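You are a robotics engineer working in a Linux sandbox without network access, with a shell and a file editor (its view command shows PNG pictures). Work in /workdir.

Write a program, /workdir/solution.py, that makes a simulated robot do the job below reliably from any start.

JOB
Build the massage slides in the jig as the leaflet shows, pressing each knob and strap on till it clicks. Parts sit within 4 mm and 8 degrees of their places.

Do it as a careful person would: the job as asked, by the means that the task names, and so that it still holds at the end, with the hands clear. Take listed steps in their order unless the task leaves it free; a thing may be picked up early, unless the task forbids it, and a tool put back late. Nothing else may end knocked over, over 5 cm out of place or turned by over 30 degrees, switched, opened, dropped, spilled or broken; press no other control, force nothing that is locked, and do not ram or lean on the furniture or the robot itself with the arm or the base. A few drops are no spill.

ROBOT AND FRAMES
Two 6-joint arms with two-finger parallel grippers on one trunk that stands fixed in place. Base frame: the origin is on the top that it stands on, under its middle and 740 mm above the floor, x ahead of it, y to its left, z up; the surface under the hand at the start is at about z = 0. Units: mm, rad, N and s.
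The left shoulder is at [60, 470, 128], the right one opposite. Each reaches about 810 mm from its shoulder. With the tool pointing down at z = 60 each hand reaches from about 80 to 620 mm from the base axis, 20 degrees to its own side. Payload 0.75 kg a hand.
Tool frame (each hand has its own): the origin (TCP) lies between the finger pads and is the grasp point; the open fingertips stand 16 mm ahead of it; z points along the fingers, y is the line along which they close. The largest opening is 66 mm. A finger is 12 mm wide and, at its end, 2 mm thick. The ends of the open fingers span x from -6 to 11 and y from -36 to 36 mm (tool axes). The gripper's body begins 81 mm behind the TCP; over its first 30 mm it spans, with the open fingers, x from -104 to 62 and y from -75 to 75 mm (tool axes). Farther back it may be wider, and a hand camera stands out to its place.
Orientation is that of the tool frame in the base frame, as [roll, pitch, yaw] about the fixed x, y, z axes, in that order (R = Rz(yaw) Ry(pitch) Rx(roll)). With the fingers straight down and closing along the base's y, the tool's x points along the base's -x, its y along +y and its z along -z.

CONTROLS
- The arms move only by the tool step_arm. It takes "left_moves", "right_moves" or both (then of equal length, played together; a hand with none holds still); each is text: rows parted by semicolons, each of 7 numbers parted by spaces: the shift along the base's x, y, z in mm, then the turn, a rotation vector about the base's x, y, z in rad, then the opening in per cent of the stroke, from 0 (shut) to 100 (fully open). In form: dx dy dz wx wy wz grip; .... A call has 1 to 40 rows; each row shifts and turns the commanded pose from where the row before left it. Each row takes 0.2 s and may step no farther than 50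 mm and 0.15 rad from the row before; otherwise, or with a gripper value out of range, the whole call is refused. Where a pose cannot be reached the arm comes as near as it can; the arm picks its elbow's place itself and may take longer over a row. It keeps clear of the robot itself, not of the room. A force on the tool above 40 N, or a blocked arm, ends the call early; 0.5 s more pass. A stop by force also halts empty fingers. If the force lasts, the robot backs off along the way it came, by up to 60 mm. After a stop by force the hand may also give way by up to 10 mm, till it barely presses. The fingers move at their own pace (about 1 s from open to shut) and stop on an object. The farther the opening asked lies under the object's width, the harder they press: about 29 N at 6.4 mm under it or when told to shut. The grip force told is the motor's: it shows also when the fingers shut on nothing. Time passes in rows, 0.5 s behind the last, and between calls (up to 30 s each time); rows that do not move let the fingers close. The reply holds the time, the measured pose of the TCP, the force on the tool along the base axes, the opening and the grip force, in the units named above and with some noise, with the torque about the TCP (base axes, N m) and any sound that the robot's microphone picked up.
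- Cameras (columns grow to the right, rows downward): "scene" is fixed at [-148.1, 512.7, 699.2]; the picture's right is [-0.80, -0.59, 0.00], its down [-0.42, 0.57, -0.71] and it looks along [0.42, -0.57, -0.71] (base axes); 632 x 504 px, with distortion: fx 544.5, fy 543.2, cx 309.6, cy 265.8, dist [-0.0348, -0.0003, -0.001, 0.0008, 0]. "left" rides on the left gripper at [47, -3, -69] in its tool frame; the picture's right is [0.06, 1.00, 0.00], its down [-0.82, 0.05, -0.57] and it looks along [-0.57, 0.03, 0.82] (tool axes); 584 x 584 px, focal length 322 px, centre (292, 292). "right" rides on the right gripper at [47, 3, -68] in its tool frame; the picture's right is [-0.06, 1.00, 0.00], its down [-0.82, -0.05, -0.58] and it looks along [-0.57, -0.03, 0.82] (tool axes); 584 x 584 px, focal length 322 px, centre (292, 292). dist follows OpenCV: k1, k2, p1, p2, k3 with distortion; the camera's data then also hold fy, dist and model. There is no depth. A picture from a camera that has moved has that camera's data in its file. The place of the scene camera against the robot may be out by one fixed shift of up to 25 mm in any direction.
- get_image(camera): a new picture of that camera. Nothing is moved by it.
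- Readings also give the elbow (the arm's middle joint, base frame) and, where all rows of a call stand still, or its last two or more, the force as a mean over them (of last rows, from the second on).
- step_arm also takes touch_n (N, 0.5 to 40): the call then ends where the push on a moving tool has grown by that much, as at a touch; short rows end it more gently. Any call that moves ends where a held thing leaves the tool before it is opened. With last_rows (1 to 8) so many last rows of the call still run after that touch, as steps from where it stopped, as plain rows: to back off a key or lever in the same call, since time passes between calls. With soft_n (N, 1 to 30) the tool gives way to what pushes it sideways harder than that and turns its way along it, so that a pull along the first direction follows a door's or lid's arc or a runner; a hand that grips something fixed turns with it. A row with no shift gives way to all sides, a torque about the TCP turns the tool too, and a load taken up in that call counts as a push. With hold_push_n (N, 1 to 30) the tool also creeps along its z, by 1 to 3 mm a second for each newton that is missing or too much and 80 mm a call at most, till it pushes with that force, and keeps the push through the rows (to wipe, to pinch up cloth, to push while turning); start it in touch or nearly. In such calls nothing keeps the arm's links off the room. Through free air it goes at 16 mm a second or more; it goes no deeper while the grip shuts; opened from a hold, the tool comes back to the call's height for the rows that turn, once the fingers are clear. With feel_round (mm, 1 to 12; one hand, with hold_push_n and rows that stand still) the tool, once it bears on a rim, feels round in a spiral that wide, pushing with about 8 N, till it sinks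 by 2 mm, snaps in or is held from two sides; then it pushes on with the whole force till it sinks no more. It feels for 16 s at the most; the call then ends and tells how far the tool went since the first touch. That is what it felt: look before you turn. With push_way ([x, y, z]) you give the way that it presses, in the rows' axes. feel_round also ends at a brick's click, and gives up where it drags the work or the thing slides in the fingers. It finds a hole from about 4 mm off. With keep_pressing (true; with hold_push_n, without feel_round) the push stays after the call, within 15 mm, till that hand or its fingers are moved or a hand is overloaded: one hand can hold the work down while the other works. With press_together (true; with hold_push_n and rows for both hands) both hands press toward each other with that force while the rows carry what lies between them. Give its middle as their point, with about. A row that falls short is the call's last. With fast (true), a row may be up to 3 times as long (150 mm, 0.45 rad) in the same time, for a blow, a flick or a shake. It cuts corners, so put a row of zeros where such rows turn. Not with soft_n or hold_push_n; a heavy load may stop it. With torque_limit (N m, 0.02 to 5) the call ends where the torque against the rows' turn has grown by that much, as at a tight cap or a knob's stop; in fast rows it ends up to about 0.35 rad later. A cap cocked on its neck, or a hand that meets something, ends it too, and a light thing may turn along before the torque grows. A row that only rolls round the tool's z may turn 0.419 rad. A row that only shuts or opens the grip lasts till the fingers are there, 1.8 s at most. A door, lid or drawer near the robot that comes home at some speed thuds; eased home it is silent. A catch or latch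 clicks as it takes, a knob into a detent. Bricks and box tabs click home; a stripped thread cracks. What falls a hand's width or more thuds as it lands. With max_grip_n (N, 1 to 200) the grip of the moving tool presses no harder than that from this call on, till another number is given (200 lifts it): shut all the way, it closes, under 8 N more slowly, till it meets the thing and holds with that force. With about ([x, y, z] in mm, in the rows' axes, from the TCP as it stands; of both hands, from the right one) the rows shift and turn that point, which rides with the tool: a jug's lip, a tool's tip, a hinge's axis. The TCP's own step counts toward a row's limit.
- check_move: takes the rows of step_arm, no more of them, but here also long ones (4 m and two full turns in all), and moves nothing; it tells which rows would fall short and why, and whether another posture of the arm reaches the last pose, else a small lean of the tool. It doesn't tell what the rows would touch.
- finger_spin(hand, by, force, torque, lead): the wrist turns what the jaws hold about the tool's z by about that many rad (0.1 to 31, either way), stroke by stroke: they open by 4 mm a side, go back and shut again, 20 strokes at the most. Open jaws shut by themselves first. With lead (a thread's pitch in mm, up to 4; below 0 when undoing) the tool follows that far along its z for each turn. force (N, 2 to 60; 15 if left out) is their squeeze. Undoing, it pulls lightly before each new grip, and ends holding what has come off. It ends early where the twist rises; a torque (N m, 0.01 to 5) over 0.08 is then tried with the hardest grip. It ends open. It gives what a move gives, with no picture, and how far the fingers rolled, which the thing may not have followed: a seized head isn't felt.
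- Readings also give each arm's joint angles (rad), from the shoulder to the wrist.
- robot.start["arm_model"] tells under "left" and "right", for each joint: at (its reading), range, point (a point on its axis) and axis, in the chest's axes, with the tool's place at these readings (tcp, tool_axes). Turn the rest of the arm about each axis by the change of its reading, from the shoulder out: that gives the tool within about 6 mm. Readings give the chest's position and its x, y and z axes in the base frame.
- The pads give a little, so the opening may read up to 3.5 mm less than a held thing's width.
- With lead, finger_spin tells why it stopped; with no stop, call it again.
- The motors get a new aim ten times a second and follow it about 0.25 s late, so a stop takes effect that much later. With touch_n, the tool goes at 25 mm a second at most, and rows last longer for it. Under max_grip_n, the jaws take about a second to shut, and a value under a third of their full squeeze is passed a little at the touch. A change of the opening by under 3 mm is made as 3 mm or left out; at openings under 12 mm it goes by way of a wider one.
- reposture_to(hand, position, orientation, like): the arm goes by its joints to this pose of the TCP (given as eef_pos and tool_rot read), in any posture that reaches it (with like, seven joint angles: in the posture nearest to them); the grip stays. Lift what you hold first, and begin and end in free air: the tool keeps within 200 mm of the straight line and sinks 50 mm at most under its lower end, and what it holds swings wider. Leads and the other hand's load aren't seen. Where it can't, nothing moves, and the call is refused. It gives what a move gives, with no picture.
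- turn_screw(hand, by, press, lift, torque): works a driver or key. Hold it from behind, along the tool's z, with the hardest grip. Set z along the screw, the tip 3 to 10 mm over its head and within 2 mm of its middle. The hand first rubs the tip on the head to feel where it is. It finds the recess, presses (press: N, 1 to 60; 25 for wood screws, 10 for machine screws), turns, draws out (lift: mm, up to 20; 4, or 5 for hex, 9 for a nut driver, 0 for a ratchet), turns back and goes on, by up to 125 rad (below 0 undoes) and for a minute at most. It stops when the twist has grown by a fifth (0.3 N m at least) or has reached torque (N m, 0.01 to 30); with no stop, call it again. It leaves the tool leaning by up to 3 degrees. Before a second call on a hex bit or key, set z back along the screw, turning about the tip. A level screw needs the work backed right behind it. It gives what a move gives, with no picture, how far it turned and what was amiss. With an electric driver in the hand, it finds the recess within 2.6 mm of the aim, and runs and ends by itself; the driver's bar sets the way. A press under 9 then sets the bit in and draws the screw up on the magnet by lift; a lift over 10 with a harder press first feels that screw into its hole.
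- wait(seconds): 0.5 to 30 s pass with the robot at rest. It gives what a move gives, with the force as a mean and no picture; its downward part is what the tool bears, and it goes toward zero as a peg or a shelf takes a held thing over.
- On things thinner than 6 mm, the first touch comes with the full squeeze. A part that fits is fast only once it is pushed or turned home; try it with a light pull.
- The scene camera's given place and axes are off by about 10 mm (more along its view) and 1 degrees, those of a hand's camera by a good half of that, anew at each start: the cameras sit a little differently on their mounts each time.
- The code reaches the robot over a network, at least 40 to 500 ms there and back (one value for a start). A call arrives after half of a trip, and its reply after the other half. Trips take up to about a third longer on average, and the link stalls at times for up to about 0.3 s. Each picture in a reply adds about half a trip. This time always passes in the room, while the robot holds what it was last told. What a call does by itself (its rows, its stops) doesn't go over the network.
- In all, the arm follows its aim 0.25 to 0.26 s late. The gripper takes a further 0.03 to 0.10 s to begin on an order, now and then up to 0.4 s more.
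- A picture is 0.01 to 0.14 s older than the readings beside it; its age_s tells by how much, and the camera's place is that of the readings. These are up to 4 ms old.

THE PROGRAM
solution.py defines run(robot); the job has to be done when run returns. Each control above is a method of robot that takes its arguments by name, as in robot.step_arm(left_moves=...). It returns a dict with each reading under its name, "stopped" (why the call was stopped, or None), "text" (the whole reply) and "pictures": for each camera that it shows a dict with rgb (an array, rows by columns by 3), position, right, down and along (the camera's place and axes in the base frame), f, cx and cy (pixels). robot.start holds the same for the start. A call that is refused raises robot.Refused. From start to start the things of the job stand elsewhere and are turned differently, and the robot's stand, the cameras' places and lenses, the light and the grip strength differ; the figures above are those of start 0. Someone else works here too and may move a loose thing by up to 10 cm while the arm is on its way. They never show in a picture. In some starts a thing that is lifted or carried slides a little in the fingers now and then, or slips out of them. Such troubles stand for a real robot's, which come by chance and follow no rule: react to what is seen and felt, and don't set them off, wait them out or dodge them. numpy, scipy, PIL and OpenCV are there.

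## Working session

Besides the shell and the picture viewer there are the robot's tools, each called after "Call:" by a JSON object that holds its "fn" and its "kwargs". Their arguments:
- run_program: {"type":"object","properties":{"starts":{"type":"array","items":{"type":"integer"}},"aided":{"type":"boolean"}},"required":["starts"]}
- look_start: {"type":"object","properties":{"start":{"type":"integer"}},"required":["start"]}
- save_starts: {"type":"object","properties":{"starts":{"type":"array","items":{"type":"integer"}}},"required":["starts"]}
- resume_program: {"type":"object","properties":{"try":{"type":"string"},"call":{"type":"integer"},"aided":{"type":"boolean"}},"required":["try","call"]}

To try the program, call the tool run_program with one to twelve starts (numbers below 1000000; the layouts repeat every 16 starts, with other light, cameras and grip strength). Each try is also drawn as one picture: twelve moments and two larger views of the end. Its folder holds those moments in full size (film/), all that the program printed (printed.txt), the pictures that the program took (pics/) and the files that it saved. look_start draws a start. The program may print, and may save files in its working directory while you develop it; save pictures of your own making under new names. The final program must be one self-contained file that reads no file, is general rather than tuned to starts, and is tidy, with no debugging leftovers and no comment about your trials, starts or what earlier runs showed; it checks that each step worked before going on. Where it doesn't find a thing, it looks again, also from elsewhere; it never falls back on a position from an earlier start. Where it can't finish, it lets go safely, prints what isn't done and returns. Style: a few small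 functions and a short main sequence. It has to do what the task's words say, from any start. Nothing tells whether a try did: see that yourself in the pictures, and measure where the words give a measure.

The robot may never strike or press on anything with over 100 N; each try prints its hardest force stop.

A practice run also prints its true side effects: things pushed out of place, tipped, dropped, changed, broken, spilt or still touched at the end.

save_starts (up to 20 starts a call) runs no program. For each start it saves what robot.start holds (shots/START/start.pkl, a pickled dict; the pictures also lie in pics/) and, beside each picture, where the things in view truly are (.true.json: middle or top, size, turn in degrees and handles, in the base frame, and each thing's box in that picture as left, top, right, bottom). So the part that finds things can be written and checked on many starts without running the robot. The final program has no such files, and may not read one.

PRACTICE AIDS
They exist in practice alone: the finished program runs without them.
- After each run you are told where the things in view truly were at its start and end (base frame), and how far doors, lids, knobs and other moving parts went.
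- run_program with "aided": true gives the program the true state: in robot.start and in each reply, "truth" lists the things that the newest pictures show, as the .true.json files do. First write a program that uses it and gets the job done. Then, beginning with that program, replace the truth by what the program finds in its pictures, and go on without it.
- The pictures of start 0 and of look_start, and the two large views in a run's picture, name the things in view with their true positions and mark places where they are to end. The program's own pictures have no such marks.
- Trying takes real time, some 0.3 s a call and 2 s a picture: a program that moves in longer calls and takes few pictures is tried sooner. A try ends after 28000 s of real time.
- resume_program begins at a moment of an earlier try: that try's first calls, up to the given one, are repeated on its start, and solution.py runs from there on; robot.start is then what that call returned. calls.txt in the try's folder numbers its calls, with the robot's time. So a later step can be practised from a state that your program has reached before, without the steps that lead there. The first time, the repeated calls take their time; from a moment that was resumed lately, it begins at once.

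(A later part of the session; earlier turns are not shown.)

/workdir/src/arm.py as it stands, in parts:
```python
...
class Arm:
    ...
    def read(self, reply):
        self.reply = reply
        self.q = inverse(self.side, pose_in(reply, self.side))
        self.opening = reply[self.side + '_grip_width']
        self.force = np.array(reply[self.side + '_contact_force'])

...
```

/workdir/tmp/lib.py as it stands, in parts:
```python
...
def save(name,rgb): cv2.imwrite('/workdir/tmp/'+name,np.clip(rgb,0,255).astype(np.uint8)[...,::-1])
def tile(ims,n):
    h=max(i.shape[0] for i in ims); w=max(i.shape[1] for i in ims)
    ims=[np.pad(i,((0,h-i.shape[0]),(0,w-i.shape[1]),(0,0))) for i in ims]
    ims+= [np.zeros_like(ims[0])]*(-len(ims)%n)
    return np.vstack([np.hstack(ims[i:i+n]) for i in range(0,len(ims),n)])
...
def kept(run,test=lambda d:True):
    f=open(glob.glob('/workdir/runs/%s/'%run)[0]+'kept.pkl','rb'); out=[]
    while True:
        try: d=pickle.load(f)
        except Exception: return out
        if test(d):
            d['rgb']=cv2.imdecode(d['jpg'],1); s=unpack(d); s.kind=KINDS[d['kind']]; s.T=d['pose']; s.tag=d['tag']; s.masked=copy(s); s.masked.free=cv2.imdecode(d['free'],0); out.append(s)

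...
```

Call:
{"fn": "run_program", "kwargs": {"starts": [48,49,50,51,53,54,55,57,59,60,61,62], "aided": true}}

```text
start 48: the program ran to its end; ended at 1176 s after 310 calls; force stops 0; side effects: none; picture: runs/024_start48/film.png
truly, at the start (base frame, mm): left-foot massage sole middle [277.0, 312.0, 15.0], turned 94.0 degrees; right-foot massage sole middle [358.0, -502.0, 15.0], turned 77.0 degrees; large red knob middle [299.0, 129.0, 12.0], turned -99.0 degrees; ribbed green knob middle [347.0, 121.0, 11.0], turned -99.0 degrees; small white knob middle [307.0, 176.0, 11.0], turned -99.0 degrees; ribbed green knob middle [260.0, 184.0, 11.0], turned -99.0 degrees; large red knob middle [205.0, 144.0, 12.0], turned -99.0 degrees; ribbed green knob middle [252.0, 137.0, 11.0], turned -99.0 degrees; large red knob middle [354.0, 168.0, 12.0], turned -99.0 degrees; small white knob middle [212.0, 192.0, 11.0], turned -99.0 degrees; sandal strap middle [606.0, 232.0, 26.0], turned 15.0 degrees; large red knob middle [313.0, -344.0, 12.0], turned -103.0 degrees; ribbed green knob middle [231.0, -275.0, 11.0], turned -103.0 degrees; small white knob middle [220.0, -321.0, 11.0], turned -103.0 degrees; ribbed green knob middle [277.0, -286.0, 11.0], turned -103.0 degrees; large red knob middle [266.0, -333.0, 12.0], turned -103.0 degrees
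truly, at the end (base frame, mm): left-foot massage sole middle [320.0, -43.0, 24.0], turned -90.0 degrees; right-foot massage sole middle [319.0, -156.0, 24.0], turned -90.0 degrees; large red knob middle [299.0, 129.0, 12.0], turned -99.0 degrees; ribbed green knob middle [347.0, 121.0, 11.0], turned -99.0 degrees; small white knob middle [307.0, 176.0, 11.0], turned -99.0 degrees; ribbed green knob middle [260.0, 184.0, 11.0], turned -99.0 degrees; large red knob middle [202.0, 136.0, 12.0], turned -119.0 degrees; ribbed green knob middle [293.0, 103.0, 11.0], turned -79.0 degrees; large red knob middle [354.0, 168.0, 12.0], turned -99.0 degrees; small white knob middle [213.0, 191.0, 11.0], turned -99.0 degrees; sandal strap middle [606.0, 232.0, 26.0], turned 15.0 degrees; large red knob middle [313.0, -344.0, 12.0], turned -103.0 degrees; ribbed green knob middle [231.0, -275.0, 11.0], turned -103.0 degrees; small white knob middle [220.0, -321.0, 11.0], turned -103.0 degrees; ribbed green knob middle [277.0, -286.0, 11.0], turned -103.0 degrees; large red knob middle [266.0, -333.0, 12.0], turned -103.0 degrees
Trying again: the left arm was stopped.
Trouble('a left sole was not found')

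start 49: the program ran to its end; ended at 1396 s after 339 calls; force stops 0; side effects: none; picture: runs/024_start49/film.png
truly, at the start (base frame, mm): left-foot massage sole middle [266.0, 386.0, 15.0], turned -58.0 degrees; right-foot massage sole middle [249.0, -486.0, 15.0], turned 162.0 degrees; large red knob middle [245.0, 142.0, 12.0], turned -77.0 degrees; ribbed green knob middle [292.0, 153.0, 11.0], turned -77.0 degrees; small white knob middle [235.0, 189.0, 11.0], turned -77.0 degrees; ribbed green knob middle [188.0, 179.0, 11.0], turned -77.0 degrees; large red knob middle [152.0, 121.0, 12.0], turned -77.0 degrees; ribbed green knob middle [199.0, 132.0, 11.0], turned -77.0 degrees; large red knob middle [282.0, 200.0, 12.0], turned -77.0 degrees; small white knob middle [141.0, 168.0, 11.0], turned -77.0 degrees; sandal strap middle [567.0, 186.0, 26.0], turned 121.0 degrees; large red knob middle [312.0, -289.0, 12.0], turned -95.0 degrees; ribbed green knob middle [220.0, -232.0, 11.0], turned -95.0 degrees; small white knob middle [216.0, -280.0, 11.0], turned -95.0 degrees; ribbed green knob middle [268.0, -236.0, 11.0], turned -95.0 degrees; large red knob middle [264.0, -284.0, 12.0], turned -95.0 degrees
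truly, at the end (base frame, mm): left-foot massage sole middle [316.0, 6.0, 27.0], turned -90.0 degrees; right-foot massage sole middle [319.0, -105.0, 24.0], turned -90.0 degrees; large red knob middle [245.0, 142.0, 12.0], turned -77.0 degrees; ribbed green knob middle [292.0, 153.0, 11.0], turned -77.0 degrees; small white knob middle [235.0, 189.0, 11.0], turned -77.0 degrees; ribbed green knob middle [188.0, 179.0, 11.0], turned -77.0 degrees; large red knob middle [152.0, 121.0, 12.0], turned -77.0 degrees; ribbed green knob middle [199.0, 132.0, 11.0], turned -77.0 degrees; large red knob middle [282.0, 200.0, 12.0], turned -77.0 degrees; small white knob middle [141.0, 168.0, 11.0], turned -77.0 degrees; sandal strap middle [567.0, 186.0, 26.0], turned 121.0 degrees; large red knob middle [312.0, -289.0, 12.0], turned -95.0 degrees; ribbed green knob middle [220.0, -232.0, 11.0], turned -95.0 degrees; small white knob middle [216.0, -280.0, 11.0], turned -95.0 degrees; ribbed green knob middle [268.0, -236.0, 11.0], turned -95.0 degrees; large red knob middle [264.0, -284.0, 12.0], turned -95.0 degrees
Trying again: the left arm was stopped.
Trouble('a left sole was not found')

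start 50: the program ran to its end; ended at 1890 s after 810 calls; force stops 2, the hardest at 43 N; side effects: none; picture: runs/024_start50/film.png
truly, at the start (base frame, mm): left-foot massage sole middle [125.0, 228.0, 15.0], turned -100.0 degrees; right-foot massage sole middle [333.0, -581.0, 15.0], turned -84.0 degrees; large red knob middle [326.0, 44.0, 12.0], turned -92.0 degrees; ribbed green knob middle [374.0, 43.0, 11.0], turned -92.0 degrees; small white knob middle [327.0, 92.0, 11.0], turned -92.0 degrees; ribbed green knob middle [279.0, 94.0, 11.0], turned -92.0 degrees; large red knob middle [230.0, 47.0, 12.0], turned -92.0 degrees; ribbed green knob middle [278.0, 46.0, 11.0], turned -92.0 degrees; large red knob middle [375.0, 91.0, 12.0], turned -92.0 degrees; small white knob middle [231.0, 95.0, 11.0], turned -92.0 degrees; sandal strap middle [447.0, 292.0, 26.0], turned -124.0 degrees; large red knob middle [301.0, -387.0, 12.0], turned -86.0 degrees; ribbed green knob middle [202.0, -346.0, 11.0], turned -86.0 degrees; small white knob middle [205.0, -394.0, 11.0], turned -86.0 degrees; ribbed green knob middle [250.0, -343.0, 11.0], turned -86.0 degrees; large red knob middle [253.0, -391.0, 12.0], turned -86.0 degrees
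truly, at the end (base frame, mm): left-foot massage sole middle [319.0, -94.0, 24.0], turned -91.0 degrees; right-foot massage sole middle [319.0, -206.0, 24.0], turned -90.0 degrees; large red knob middle [362.0, -112.0, 39.0], turned 27.0 degrees; ribbed green knob middle [328.0, -90.0, 39.0], turned 27.0 degrees; small white knob middle [301.0, 76.0, 11.0], turned -95.0 degrees; ribbed green knob middle [186.0, 213.0, 10.0], turned 150.0 degrees; large red knob middle [225.0, -93.0, 39.0], turned -106.0 degrees; ribbed green knob middle [261.0, -93.0, 39.0], turned -107.0 degrees; large red knob middle [403.0, -111.0, 39.0], turned -152.0 degrees; small white knob middle [210.0, 100.0, 11.0], turned -80.0 degrees; sandal strap middle [447.0, 292.0, 26.0], turned -124.0 degrees; large red knob middle [362.0, -189.0, 39.0], turned -58.0 degrees; ribbed green knob middle [261.0, -205.0, 39.0], turned -85.0 degrees; small white knob middle [204.0, -394.0, 11.0], turned -86.0 degrees; ribbed green knob middle [328.0, -210.0, 39.0], turned -72.0 degrees; large red knob middle [225.0, -205.0, 39.0], turned -42.0 degrees
Trying again: the left arm was stopped.
Trying again: the red knob is not where it was.
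Trying again: the fingers shut beside the green knob.
Trying again: the fingers shut beside the green knob.
Trying again: the right arm was stopped.
Trying again: the green knob is not where it was.
Trying again: the right arm was stopped.
Trying again: the fingers shut beside the green knob.
Trying again: the green knob has slipped out of the fingers.
Trying again: the right arm was stopped.
Trying again: the green knob has been moved.
Trying again: the green knob has been moved.
Trying again: the green knob has been moved.
Trying again: the green knob has been moved.
Trying again: the green knob has been moved.
Trying again: the green knob has been moved.
Trying again: the green knob has been moved.
Trying again: the green knob has been moved.
Trying again: the green knob has been moved.
Trouble('a green knob could not be put in its place')

start 51: the program ran to its end; ended at 2354 s after 1080 calls; force stops 0; side effects: none; picture: runs/024_start51/film.png
truly, at the start (base frame, mm): left-foot massage sole middle [203.0, 292.0, 15.0], turned -95.0 degrees; right-foot massage sole middle [431.0, -547.0, 15.0], turned 68.0 degrees; large red knob middle [206.0, 79.0, 12.0], turned -78.0 degrees; ribbed green knob middle [253.0, 89.0, 11.0], turned -78.0 degrees; small white knob middle [197.0, 126.0, 11.0], turned -78.0 degrees; ribbed green knob middle [150.0, 116.0, 11.0], turned -78.0 degrees; large red knob middle [112.0, 60.0, 12.0], turned -78.0 degrees; ribbed green knob middle [159.0, 69.0, 11.0], turned -78.0 degrees; large red knob middle [244.0, 136.0, 12.0], turned -78.0 degrees; small white knob middle [103.0, 107.0, 11.0], turned -78.0 degrees; sandal strap middle [553.0, 210.0, 26.0], turned 172.0 degrees; large red knob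 middle [292.0, -357.0, 12.0], turned -69.0 degrees; small white knob middle [202.0, -392.0, 11.0], turned -69.0 degrees; ribbed green knob middle [230.0, -330.0, 11.0], turned -69.0 degrees; large red knob middle [247.0, -375.0, 12.0], turned -69.0 degrees; ribbed green knob middle [274.0, -313.0, 11.0], turned -69.0 degrees
truly, at the end (base frame, mm): left-foot massage sole middle [319.0, -45.0, 24.0], turned -91.0 degrees; right-foot massage sole middle [320.0, -157.0, 24.0], turned -90.0 degrees; large red knob middle [362.0, -62.0, 39.0], turned -111.0 degrees; ribbed green knob middle [362.0, -28.0, 39.0], turned -78.0 degrees; small white knob middle [295.0, -48.0, 38.0], turned -21.0 degrees; ribbed green knob middle [261.0, -44.0, 39.0], turned -50.0 degrees; large red knob middle [225.0, -44.0, 39.0], turned -111.0 degrees; ribbed green knob middle [328.0, -41.0, 39.0], turned -140.0 degrees; sandal strap middle [360.0, -45.0, 53.0], turned 90.0 degrees; large red knob middle [363.0, -141.0, 39.0], turned -56.0 degrees; ribbed green knob middle [262.0, -158.0, 39.0], turned -87.0 degrees; ribbed green knob middle [329.0, -162.0, 39.0], turned -55.0 degrees; large red knob middle [226.0, -158.0, 39.0], turned -39.0 degrees; ribbed green knob middle [363.0, -175.0, 39.0], turned -55.0 degrees; small white knob middle [296.0, -154.0, 38.0], turned -53.0 degrees; sandal strap middle [361.0, -158.0, 53.0], turned 90.0 degrees
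Trying again: the left arm was stopped.
Trying again: the right arm was stopped.
Trying again: the right arm was stopped.
Trying again: the right arm was stopped.
Trying again: the fingers shut beside the white knob.
Trying again: the fingers shut beside the white knob.
Trying again: the white knob has been moved.
Trying again: the white knob has been moved.
Trying again: the right arm was stopped.
Trying again: the white knob has been moved.
Trying again: the white knob has been moved.
Trying again: the white knob has been moved.
Trying again: the white knob has been moved.
Trying again: the white knob has been moved.
Trying again: the white knob has been moved.
Trying again: the white knob has been moved.
Trying again: the white knob has been moved.
Trying again: the white knob has been moved.
Trying again: the left arm cannot reach its goal.
Trying again: the white knob has been moved.
Trying again: the white knob does not sit well in the fingers.
all done

start 53: the program ran to its end; ended at 2132 s after 816 calls; force stops 0; side effects: none; picture: runs/024_start53/film.png
truly, at the start (base frame, mm): left-foot massage sole middle [296.0, 90.0, 15.0], turned -69.0 degrees; right-foot massage sole middle [218.0, -741.0, 15.0], turned 35.0 degrees; large red knob middle [266.0, -117.0, 12.0], turned -84.0 degrees; ribbed green knob middle [314.0, -112.0, 11.0], turned -84.0 degrees; small white knob middle [261.0, -69.0, 11.0], turned -84.0 degrees; ribbed green knob middle [213.0, -75.0, 11.0], turned -84.0 degrees; large red knob middle [171.0, -128.0, 12.0], turned -84.0 degrees; ribbed green knob middle [218.0, -122.0, 11.0], turned -84.0 degrees; large red knob middle [309.0, -64.0, 12.0], turned -84.0 degrees; small white knob middle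 [165.0, -80.0, 11.0], turned -84.0 degrees; sandal strap middle [546.0, 51.0, 26.0], turned 91.0 degrees; large red knob middle [348.0, -527.0, 12.0], turned -91.0 degrees; ribbed green knob middle [253.0, -477.0, 11.0], turned -91.0 degrees; small white knob middle [252.0, -525.0, 11.0], turned -91.0 degrees; ribbed green knob middle [301.0, -478.0, 11.0], turned -91.0 degrees; large red knob middle [300.0, -526.0, 12.0], turned -91.0 degrees
truly, at the end (base frame, mm): left-foot massage sole middle [319.0, -245.0, 24.0], turned -90.0 degrees; right-foot massage sole middle [319.0, -356.0, 24.0], turned -90.0 degrees; large red knob middle [362.0, -262.0, 39.0], turned -113.0 degrees; ribbed green knob middle [362.0, -228.0, 39.0], turned -98.0 degrees; small white knob middle [399.0, -227.0, 38.0], turned -98.0 degrees; ribbed green knob middle [261.0, -245.0, 39.0], turned -113.0 degrees; large red knob middle [225.0, -245.0, 39.0], turned -98.0 degrees; ribbed green knob middle [328.0, -241.0, 39.0], turned -128.0 degrees; large red knob middle [403.0, -261.0, 39.0], turned -113.0 degrees; small white knob middle [295.0, -249.0, 38.0], turned -113.0 degrees; sandal strap middle [477.0, -215.0, 41.0], turned 102.0 degrees; ribbed green knob middle [261.0, -357.0, 39.0], turned -63.0 degrees; small white knob middle [295.0, -353.0, 38.0], turned -46.0 degrees; ribbed green knob middle [328.0, -361.0, 39.0], turned -62.0 degrees; large red knob middle [225.0, -357.0, 39.0], turned -45.0 degrees; ribbed green knob middle [362.0, -374.0, 39.0], turned -135.0 degrees
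Trying again: the right arm was stopped.
Trying again: the left arm was stopped.
Trying again: the right arm was stopped.
Trouble('a strap was not found')

start 54: the program ran to its end; ended at 2470 s after 1060 calls; force stops 0; side effects: none; picture: runs/024_start54/film.png
truly, at the start (base frame, mm): left-foot massage sole middle [386.0, 217.0, 15.0], turned -34.0 degrees; right-foot massage sole middle [245.0, -644.0, 15.0], turned 79.0 degrees; large red knob middle [299.0, -21.0, 12.0], turned -88.0 degrees; ribbed green knob middle [347.0, -18.0, 11.0], turned -88.0 degrees; small white knob middle [297.0, 27.0, 11.0], turned -88.0 degrees; ribbed green knob middle [249.0, 25.0, 11.0], turned -88.0 degrees; large red knob middle [203.0, -25.0, 12.0], turned -88.0 degrees; ribbed green knob middle [251.0, -23.0, 11.0], turned -88.0 degrees; large red knob middle [345.0, 30.0, 12.0], turned -88.0 degrees; small white knob middle [201.0, 23.0, 11.0], turned -88.0 degrees; sandal strap middle [571.0, 166.0, 26.0], turned 156.0 degrees; large red knob middle [343.0, -422.0, 12.0], turned -83.0 degrees; ribbed green knob middle [242.0, -386.0, 11.0], turned -83.0 degrees; small white knob middle [247.0, -434.0, 11.0], turned -83.0 degrees; ribbed green knob middle [289.0, -380.0, 11.0], turned -83.0 degrees; large red knob middle [295.0, -428.0, 12.0], turned -83.0 degrees
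truly, at the end (base frame, mm): left-foot massage sole middle [321.0, -143.0, 24.0], turned -90.0 degrees; right-foot massage sole middle [321.0, -255.0, 24.0], turned -90.0 degrees; large red knob middle [364.0, -160.0, 39.0], turned -102.0 degrees; ribbed green knob middle [364.0, -126.0, 39.0], turned -102.0 degrees; small white knob middle [401.0, -125.0, 38.0], turned -87.0 degrees; ribbed green knob middle [330.0, -139.0, 39.0], turned -115.0 degrees; large red knob middle [227.0, -144.0, 39.0], turned -101.0 degrees; ribbed green knob middle [263.0, -144.0, 39.0], turned -101.0 degrees; large red knob middle [405.0, -159.0, 39.0], turned 19.0 degrees; small white knob middle [297.0, -147.0, 38.0], turned -131.0 degrees; sandal strap middle [262.0, 62.0, 37.0], turned 172.0 degrees; ribbed green knob middle [364.0, -272.0, 39.0], turned -135.0 degrees; small white knob middle [297.0, -251.0, 38.0], turned -38.0 degrees; ribbed green knob middle [263.0, -255.0, 39.0], turned -54.0 degrees; large red knob middle [227.0, -255.0, 39.0], turned -53.0 degrees; ribbed green knob middle [330.0, -259.0, 39.0], turned -70.0 degrees
Trying again: the right arm was stopped.
Trying again: the right arm was stopped.
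Trying again: the left arm cannot reach its goal.
Trying again: the left arm was stopped.
Trying again: the strap is not where it was.
Trouble('a strap was not found')

start 55: the program ran to its end; ended at 2380 s after 1123 calls; force stops 0; side effects: none; picture: runs/024_start55/film.png
truly, at the start (base frame, mm): left-foot massage sole middle [263.0, 324.0, 15.0], turned -98.0 degrees; right-foot massage sole middle [331.0, -553.0, 15.0], turned 9.0 degrees; large red knob middle [371.0, 120.0, 12.0], turned -99.0 degrees; ribbed green knob middle [418.0, 112.0, 11.0], turned -99.0 degrees; small white knob middle [379.0, 167.0, 11.0], turned -99.0 degrees; ribbed green knob middle [331.0, 175.0, 11.0], turned -99.0 degrees; large red knob middle [276.0, 135.0, 12.0], turned -99.0 degrees; ribbed green knob middle [323.0, 128.0, 11.0], turned -99.0 degrees; large red knob middle [426.0, 159.0, 12.0], turned -99.0 degrees; small white knob middle [284.0, 183.0, 11.0], turned -99.0 degrees; sandal strap middle [548.0, 177.0, 26.0], turned -1.0 degrees; large red knob middle [297.0, -332.0, 12.0], turned -92.0 degrees; ribbed green knob middle [203.0, -281.0, 11.0], turned -92.0 degrees; small white knob middle [201.0, -329.0, 11.0], turned -92.0 degrees; ribbed green knob middle [251.0, -283.0, 11.0], turned -92.0 degrees; large red knob middle [249.0, -331.0, 12.0], turned -92.0 degrees
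truly, at the end (base frame, mm): left-foot massage sole middle [319.0, -44.0, 24.0], turned -90.0 degrees; right-foot massage sole middle [320.0, -155.0, 24.0], turned -90.0 degrees; large red knob middle [225.0, -43.0, 39.0], turned -129.0 degrees; ribbed green knob middle [362.0, -27.0, 39.0], turned -83.0 degrees; small white knob middle [399.0, -26.0, 38.0], turned -100.0 degrees; ribbed green knob middle [328.0, -40.0, 39.0], turned 96.0 degrees; large red knob middle [362.0, -61.0, 39.0], turned 104.0 degrees; ribbed green knob middle [261.0, -43.0, 39.0], turned -85.0 degrees; large red knob middle [403.0, -60.0, 39.0], turned 113.0 degrees; small white knob middle [295.0, -47.0, 38.0], turned 137.0 degrees; sandal strap middle [360.0, -44.0, 53.0], turned -90.0 degrees; large red knob middle [363.0, -138.0, 39.0], turned -105.0 degrees; ribbed green knob middle [262.0, -156.0, 39.0], turned -106.0 degrees; small white knob middle [296.0, -151.0, 38.0], turned -92.0 degrees; ribbed green knob middle [329.0, -159.0, 39.0], turned -91.0 degrees; large red knob middle [226.0, -156.0, 39.0], turned -76.0 degrees
Trying again: the right arm was stopped.
Trying again: the right arm was stopped.
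Trying again: the right arm was stopped.
Trying again: the red knob is not where it was.
Trying again: the left arm was stopped.
Trying again: the red knob has been moved.
Trying again: the red knob has been moved.
Trying again: the red knob has been moved.
Trying again: the red knob has been moved.
Trying again: the right arm was stopped.
Trying again: the right arm was stopped.
Trying again: the red knob has been moved.
Trying again: the red knob has been moved.
Trying again: the red knob has been moved.
Trying again: the right arm was stopped.
Trying again: the left arm was stopped.
Trying again: the left arm was stopped.
Trying again: the left arm was stopped.
Trying again: the right arm was stopped.
all done

start 57: the program ran to its end; ended at 1141 s after 433 calls; force stops 0; side effects: none; picture: runs/024_start57/film.png
truly, at the start (base frame, mm): left-foot massage sole middle [350.0, 450.0, 15.0], turned 58.0 degrees; right-foot massage sole middle [272.0, -390.0, 15.0], turned 63.0 degrees; large red knob middle [246.0, 175.0, 12.0], turned -94.0 degrees; ribbed green knob middle [294.0, 171.0, 11.0], turned -94.0 degrees; small white knob middle [250.0, 223.0, 11.0], turned -94.0 degrees; large red knob middle [150.0, 182.0, 12.0], turned -94.0 degrees; large red knob middle [298.0, 219.0, 12.0], turned -94.0 degrees; small white knob middle [154.0, 230.0, 11.0], turned -94.0 degrees; sandal strap middle [482.0, 266.0, 26.0], turned 173.0 degrees; large red knob middle [354.0, -226.0, 12.0], turned -93.0 degrees; ribbed green knob middle [261.0, -173.0, 11.0], turned -93.0 degrees; small white knob middle [258.0, -221.0, 11.0], turned -93.0 degrees; ribbed green knob middle [308.0, -176.0, 11.0], turned -93.0 degrees; large red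 knob middle [306.0, -224.0, 12.0], turned -93.0 degrees; ribbed green knob middle [356.0, -178.0, 11.0], turned -93.0 degrees; large red knob middle [404.0, -180.0, 12.0], turned -93.0 degrees
truly, at the end (base frame, mm): left-foot massage sole middle [319.0, 57.0, 24.0], turned -90.0 degrees; right-foot massage sole middle [319.0, -56.0, 24.0], turned -90.0 degrees; large red knob middle [362.0, 40.0, 39.0], turned -90.0 degrees; ribbed green knob middle [291.0, 173.0, 11.0], turned -95.0 degrees; small white knob middle [250.0, 223.0, 11.0], turned -94.0 degrees; ribbed green knob middle [202.0, 226.0, 11.0], turned -94.0 degrees; large red knob middle [225.0, 56.0, 39.0], turned -78.0 degrees; ribbed green knob middle [198.0, 178.0, 11.0], turned -94.0 degrees; large red knob middle [403.0, 41.0, 39.0], turned -94.0 degrees; small white knob middle [154.0, 230.0, 11.0], turned -94.0 degrees; sandal strap middle [482.0, 266.0, 26.0], turned 173.0 degrees; large red knob middle [362.0, -39.0, 39.0], turned -77.0 degrees; ribbed green knob middle [261.0, -56.0, 39.0], turned -75.0 degrees; small white knob middle [258.0, -221.0, 11.0], turned -93.0 degrees; ribbed green knob middle [328.0, -60.0, 39.0], turned -79.0 degrees; large red knob middle [225.0, -56.0, 39.0], turned -78.0 degrees
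Trying again: the left arm was stopped.
Trying again: the green knob is not where it was.
Trying again: the right arm was stopped.
Trying again: the green knob did not click.
Trying again: the green knob has been moved.
Trying again: the green knob has been moved.
Trouble('no way was found for a green knob')

start 59: the program ran to its end; ended at 1567 s after 768 calls; force stops 0; side effects: none; picture: runs/024_start59/film.png
truly, at the start (base frame, mm): left-foot massage sole middle [235.0, 293.0, 15.0], turned -79.0 degrees; right-foot massage sole middle [332.0, -589.0, 15.0], turned -18.0 degrees; large red knob middle [316.0, 103.0, 12.0], turned -87.0 degrees; ribbed green knob middle [364.0, 105.0, 11.0], turned -87.0 degrees; small white knob middle [313.0, 151.0, 11.0], turned -87.0 degrees; ribbed green knob middle [265.0, 148.0, 11.0], turned -87.0 degrees; large red knob middle [220.0, 97.0, 12.0], turned -87.0 degrees; ribbed green knob middle [268.0, 100.0, 11.0], turned -87.0 degrees; large red knob middle [361.0, 153.0, 12.0], turned -87.0 degrees; small white knob middle [218.0, 145.0, 11.0], turned -87.0 degrees; sandal strap middle [460.0, 242.0, 26.0], turned 92.0 degrees; large red knob middle [305.0, -361.0, 12.0], turned -81.0 degrees; ribbed green knob middle [202.0, -329.0, 11.0], turned -81.0 degrees; small white knob middle [210.0, -376.0, 11.0], turned -81.0 degrees; ribbed green knob middle [250.0, -321.0, 11.0], turned -81.0 degrees; large red knob middle [257.0, -368.0, 12.0], turned -81.0 degrees
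truly, at the end (base frame, mm): left-foot massage sole middle [319.0, -44.0, 24.0], turned -89.0 degrees; right-foot massage sole middle [319.0, -157.0, 24.0], turned -90.0 degrees; small white knob middle [399.0, -24.0, 38.0], turned -71.0 degrees; ribbed green knob middle [261.0, -44.0, 39.0], turned -71.0 degrees; large red knob middle [225.0, -45.0, 39.0], turned -102.0 degrees; ribbed green knob middle [328.0, -39.0, 39.0], turned 147.0 degrees; large red knob middle [403.0, -58.0, 39.0], turned -149.0 degrees; small white knob middle [295.0, -48.0, 38.0], turned 163.0 degrees; sandal strap middle [360.0, -43.0, 53.0], turned -89.0 degrees; ribbed green knob middle [261.0, -157.0, 39.0], turned -83.0 degrees; small white knob middle [295.0, -153.0, 38.0], turned -81.0 degrees; ribbed green knob middle [328.0, -161.0, 39.0], turned -67.0 degrees; large red knob middle [225.0, -157.0, 39.0], turned -52.0 degrees; large red knob middle [403.0, -142.0, 39.0], turned -67.0 degrees; small white knob middle [399.0, -176.0, 38.0], turned -52.0 degrees; sandal strap middle [360.0, -157.0, 53.0], turned -90.0 degrees
Trying again: the left arm was stopped.
all done

start 60: the program ran to its end; ended at 1420 s after 361 calls; force stops 0; side effects: none; picture: runs/024_start60/film.png
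truly, at the start (base frame, mm): left-foot massage sole middle [327.0, 230.0, 15.0], turned 47.0 degrees; right-foot massage sole middle [183.0, -601.0, 15.0], turned -81.0 degrees; large red knob middle [378.0, -3.0, 12.0], turned -93.0 degrees; ribbed green knob middle [426.0, -5.0, 11.0], turned -93.0 degrees; small white knob middle [380.0, 45.0, 11.0], turned -93.0 degrees; ribbed green knob middle [332.0, 48.0, 11.0], turned -93.0 degrees; large red knob middle [282.0, 2.0, 12.0], turned -93.0 degrees; ribbed green knob middle [330.0, 0.0, 11.0], turned -93.0 degrees; large red knob middle [428.0, 43.0, 12.0], turned -93.0 degrees; small white knob middle [284.0, 50.0, 11.0], turned -93.0 degrees; sandal strap middle [558.0, 98.0, 26.0], turned -71.0 degrees; large red knob middle [319.0, -424.0, 12.0], turned -95.0 degrees; ribbed green knob middle [228.0, -368.0, 11.0], turned -95.0 degrees; small white knob middle [224.0, -416.0, 11.0], turned -95.0 degrees; ribbed green knob middle [276.0, -372.0, 11.0], turned -95.0 degrees; large red knob middle [272.0, -420.0, 12.0], turned -95.0 degrees
truly, at the end (base frame, mm): left-foot massage sole middle [285.0, -20.0, 32.0], turned -54.0 degrees; right-foot massage sole middle [320.0, -255.0, 24.0], turned -90.0 degrees; ribbed green knob middle [426.0, -5.0, 11.0], turned -93.0 degrees; ribbed green knob middle [332.0, 50.0, 11.0], turned -92.0 degrees; large red knob middle [281.0, 3.0, 12.0], turned -92.0 degrees; large red knob middle [428.0, 43.0, 12.0], turned -93.0 degrees; small white knob middle [284.0, 50.0, 11.0], turned -93.0 degrees; sandal strap middle [558.0, 98.0, 26.0], turned -71.0 degrees; large red knob middle [319.0, -424.0, 12.0], turned -95.0 degrees; ribbed green knob middle [228.0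, -368.0, 11.0], turned -95.0 degrees; small white knob middle [224.0, -416.0, 11.0], turned -95.0 degrees; ribbed green knob middle [276.0, -372.0, 11.0], turned -95.0 degrees; large red knob middle [272.0, -420.0, 12.0], turned -95.0 degrees; ribbed green knob middle [323.0, -376.0, 11.0], turned -95.0 degrees; large red knob middle [371.0, -380.0, 12.0], turned -95.0 degrees; small white knob middle [367.0, -428.0, 11.0], turned -95.0 degrees
Trying again: the right sole is not where it was.
Trying again: the right arm was stopped.
Trouble('a left sole was not found')

start 61: the program ran to its end; ended at 1095 s after 282 calls; force stops 0; side effects: none; picture: runs/024_start61/film.png
truly, at the start (base frame, mm): left-foot massage sole middle [179.0, 201.0, 15.0], turned 115.0 degrees; right-foot massage sole middle [372.0, -615.0, 15.0], turned -50.0 degrees; large red knob middle [258.0, -9.0, 12.0], turned -79.0 degrees; ribbed green knob middle [305.0, 0.0, 11.0], turned -79.0 degrees; small white knob middle [249.0, 38.0, 11.0], turned -79.0 degrees; ribbed green knob middle [202.0, 28.0, 11.0], turned -79.0 degrees; large red knob middle [164.0, -28.0, 12.0], turned -79.0 degrees; ribbed green knob middle [211.0, -19.0, 11.0], turned -79.0 degrees; large red knob middle [296.0, 47.0, 12.0], turned -79.0 degrees; small white knob middle [155.0, 19.0, 11.0], turned -79.0 degrees; sandal strap middle [407.0, 192.0, 26.0], turned -124.0 degrees; large red knob middle [372.0, -434.0, 12.0], turned -96.0 degrees; ribbed green knob middle [281.0, -377.0, 11.0], turned -96.0 degrees; small white knob middle [276.0, -425.0, 11.0], turned -96.0 degrees; ribbed green knob middle [329.0, -382.0, 11.0], turned -96.0 degrees; large red knob middle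 [324.0, -429.0, 12.0], turned -96.0 degrees
truly, at the end (base frame, mm): left-foot massage sole middle [179.0, 201.0, 15.0], turned 115.0 degrees; right-foot massage sole middle [351.0, -283.0, 31.0], turned -86.0 degrees; large red knob middle [258.0, -9.0, 12.0], turned -79.0 degrees; ribbed green knob middle [305.0, 0.0, 11.0], turned -79.0 degrees; small white knob middle [249.0, 38.0, 11.0], turned -79.0 degrees; ribbed green knob middle [202.0, 28.0, 11.0], turned -79.0 degrees; large red knob middle [164.0, -28.0, 12.0], turned -79.0 degrees; ribbed green knob middle [211.0, -19.0, 11.0], turned -79.0 degrees; large red knob middle [296.0, 47.0, 12.0], turned -79.0 degrees; small white knob middle [155.0, 19.0, 11.0], turned -79.0 degrees; sandal strap middle [407.0, 192.0, 26.0], turned -124.0 degrees; large red knob middle [372.0, -434.0, 12.0], turned -96.0 degrees; ribbed green knob middle [281.0, -377.0, 11.0], turned -96.0 degrees; small white knob middle [276.0, -425.0, 11.0], turned -96.0 degrees; ribbed green knob middle [329.0, -382.0, 11.0], turned -96.0 degrees; large red knob middle [324.0, -429.0, 12.0], turned -96.0 degrees
Trying again: the right arm was stopped.
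Trouble('a right sole was not found')

start 62: the program ran to its end; ended at 3317 s after 1352 calls; force stops 1, the hardest at 45 N; side effects: none; picture: runs/024_start62/film.png
truly, at the start (base frame, mm): left-foot massage sole middle [409.0, 108.0, 15.0], turned -82.0 degrees; right-foot massage sole middle [205.0, -749.0, 15.0], turned -139.0 degrees; large red knob middle [330.0, -87.0, 12.0], turned -82.0 degrees; ribbed green knob middle [378.0, -80.0, 11.0], turned -82.0 degrees; small white knob middle [324.0, -39.0, 11.0], turned -82.0 degrees; ribbed green knob middle [276.0, -45.0, 11.0], turned -82.0 degrees; large red knob middle [235.0, -99.0, 12.0], turned -82.0 degrees; ribbed green knob middle [283.0, -93.0, 11.0], turned -82.0 degrees; large red knob middle [371.0, -33.0, 12.0], turned -82.0 degrees; small white knob middle [229.0, -51.0, 11.0], turned -82.0 degrees; sandal strap middle [561.0, -22.0, 26.0], turned 80.0 degrees; large red knob middle [319.0, -547.0, 12.0], turned -95.0 degrees; ribbed green knob middle [228.0, -490.0, 11.0], turned -95.0 degrees; small white knob middle [223.0, -538.0, 11.0], turned -95.0 degrees; ribbed green knob middle [275.0, -495.0, 11.0], turned -95.0 degrees; large red knob middle [271.0, -542.0, 12.0], turned -95.0 degrees
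truly, at the end (base frame, mm): left-foot massage sole middle [319.0, -245.0, 24.0], turned -91.0 degrees; right-foot massage sole middle [319.0, -357.0, 24.0], turned -90.0 degrees; large red knob middle [362.0, -262.0, 39.0], turned -115.0 degrees; small white knob middle [295.0, -248.0, 38.0], turned -98.0 degrees; ribbed green knob middle [328.0, -241.0, 39.0], turned 15.0 degrees; large red knob middle [225.0, -243.0, 41.0], turned -79.0 degrees; ribbed green knob middle [261.0, -244.0, 40.0], turned -102.0 degrees; small white knob middle [295.0, -353.0, 38.0], turned -113.0 degrees; sandal strap middle [360.0, -245.0, 53.0], turned -91.0 degrees; ribbed green knob middle [361.0, -374.0, 39.0], turned -142.0 degrees; small white knob middle [398.0, -375.0, 38.0], turned -57.0 degrees; ribbed green knob middle [261.0, -357.0, 39.0], turned -68.0 degrees; large red knob middle [225.0, -356.0, 39.0], turned -48.0 degrees; ribbed green knob middle [327.0, -361.0, 39.0], turned -63.0 degrees; large red knob middle [403.0, -341.0, 39.0], turned -78.0 degrees; small white knob middle [399.0, -227.0, 38.0], turned 80.0 degrees
Trying again: the right arm was stopped.
Trying again: the right arm was stopped.
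Trying again: the right arm was stopped.
Trying again: the fingers shut beside the green knob.
Trying again: the green knob has been moved.
Trying again: the green knob has been moved.
Trying again: the right arm was stopped.
Trying again: the white knob has been moved.
Trying again: the right arm was stopped.
Trying again: the white knob has slipped out of the fingers.
Trying again: the white knob has been moved.
Trying again: the white knob has been moved.
Trying again: the right arm was stopped.
Trying again: the white knob is not where it was.
Trying again: the white knob has been moved.
Trying again: the white knob is not where it was.
Trying again: the white knob has been moved.
Trying again: the white knob did not click.
Trying again: the white knob has been moved.
Trying again: the right arm was stopped.
Trying again: the white knob is not where it was.
Trying again: the white knob has been moved.
Trying again: the white knob has been moved.
Trying again: the fingers shut beside the white knob.
Trying again: the right arm was stopped.
Trying again: the right arm was stopped.
Trying again: the white knob has been moved.
Trying again: the white knob did not click.
Trying again: the white knob has been moved.
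Trying again: the white knob has been moved.
Trying again: the white knob has been moved.
Trying again: the white knob has been moved.
Trying again: the strap has been moved.
all done
```

```bash
cd /workdir; cd tmp; for n in 48 49 60 61 53 54; do grep -n "DROP" ../runs/024_start$n/log.txt | cut -c1-150; done; cat > t3.py <<'EOF'
from lib import *
ims=[]
for n,after in ((48,0),(49,0),(60,100),(61,0),(53,0),(54,0)):
    L=open('../runs/024_start%d/log.txt'%n).read().split('\n')
    last=max(int(l[1:].split()[0]) for l in L if 'DROP' in l)
    S=kept('024_start%d'%n,lambda d:d['tag']=='hunt' and d['n']>last)
    name='sole' if n not in (53,54) else 'strap'
    print(n,last,[(t['name'][:12],t['centre'],t['tilt']) for t in S[0].truth if name in t['name']])
    for s in S[:2]:
        im=s.rgb.clip(0,255).astype(np.uint8)[:400].copy(); cv2.putText(im,'%d %d'%(n,s.n),(5,18),0,0.6,(0,0,255),2); ims.append(cv2.resize(im,None,fx=.67,fy=.67,interpolation=cv2.INTER_AREA))
save('m.png',tile(ims,4))
EOF
python3 t3.py
```

```text
61:[123 628s] DROP [278.3, -46.0, 60.4] 44.6
56:[125 616s] DROP [279.7, 3.9, 104.7] 44.5
77:[153 649s] DROP [251.4, -39.2, 88.0] 45.1
40:[89 540s] DROP [315.2, -291.0, 102.9] 45.2
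353:[520 903s] DROP [472.4, -721.8, 112.0] 3.6
417:[613 1019s] DROP [448.9, 131.6, 93.8] 3.6
427:[633 1045s] DROP [536.8, -135.0, 214.7] 3.6
41:[90 560s] DROP [318.1, -321.5, 100.7] 44.8
204:[369 771s] DROP [249.7, -360.0, 66.1] 18.2
479:[803 1120s] DROP [528.1, 164.9, 101.6] 3.4
488:[826 1142s] DROP [294.0, 45.0, 117.5] 4.6
48 123 [('left-foot ma', [320.0, -43.0, 24.0], 0), ('right-foot m', [319.0, -156.0, 24.0], 0)]
49 125 [('left-foot ma', [316.0, 6.0, 27.0], 2), ('right-foot m', [319.0, -105.0, 24.0], 0)]
60 153 [('left-foot ma', [285.0, -20.0, 32.0], 6), ('right-foot m', [320.0, -255.0, 24.0], 0)]
61 89 [('left-foot ma', [179.0, 201.0, 15.0], 0), ('right-foot m', [351.0, -283.0, 31.0], 0)]
53 633 [('sandal strap', [477.0, -215.0, 41.0], 161)]
54 826 [('sandal strap', [262.0, 62.0, 37.0], 110)]
```

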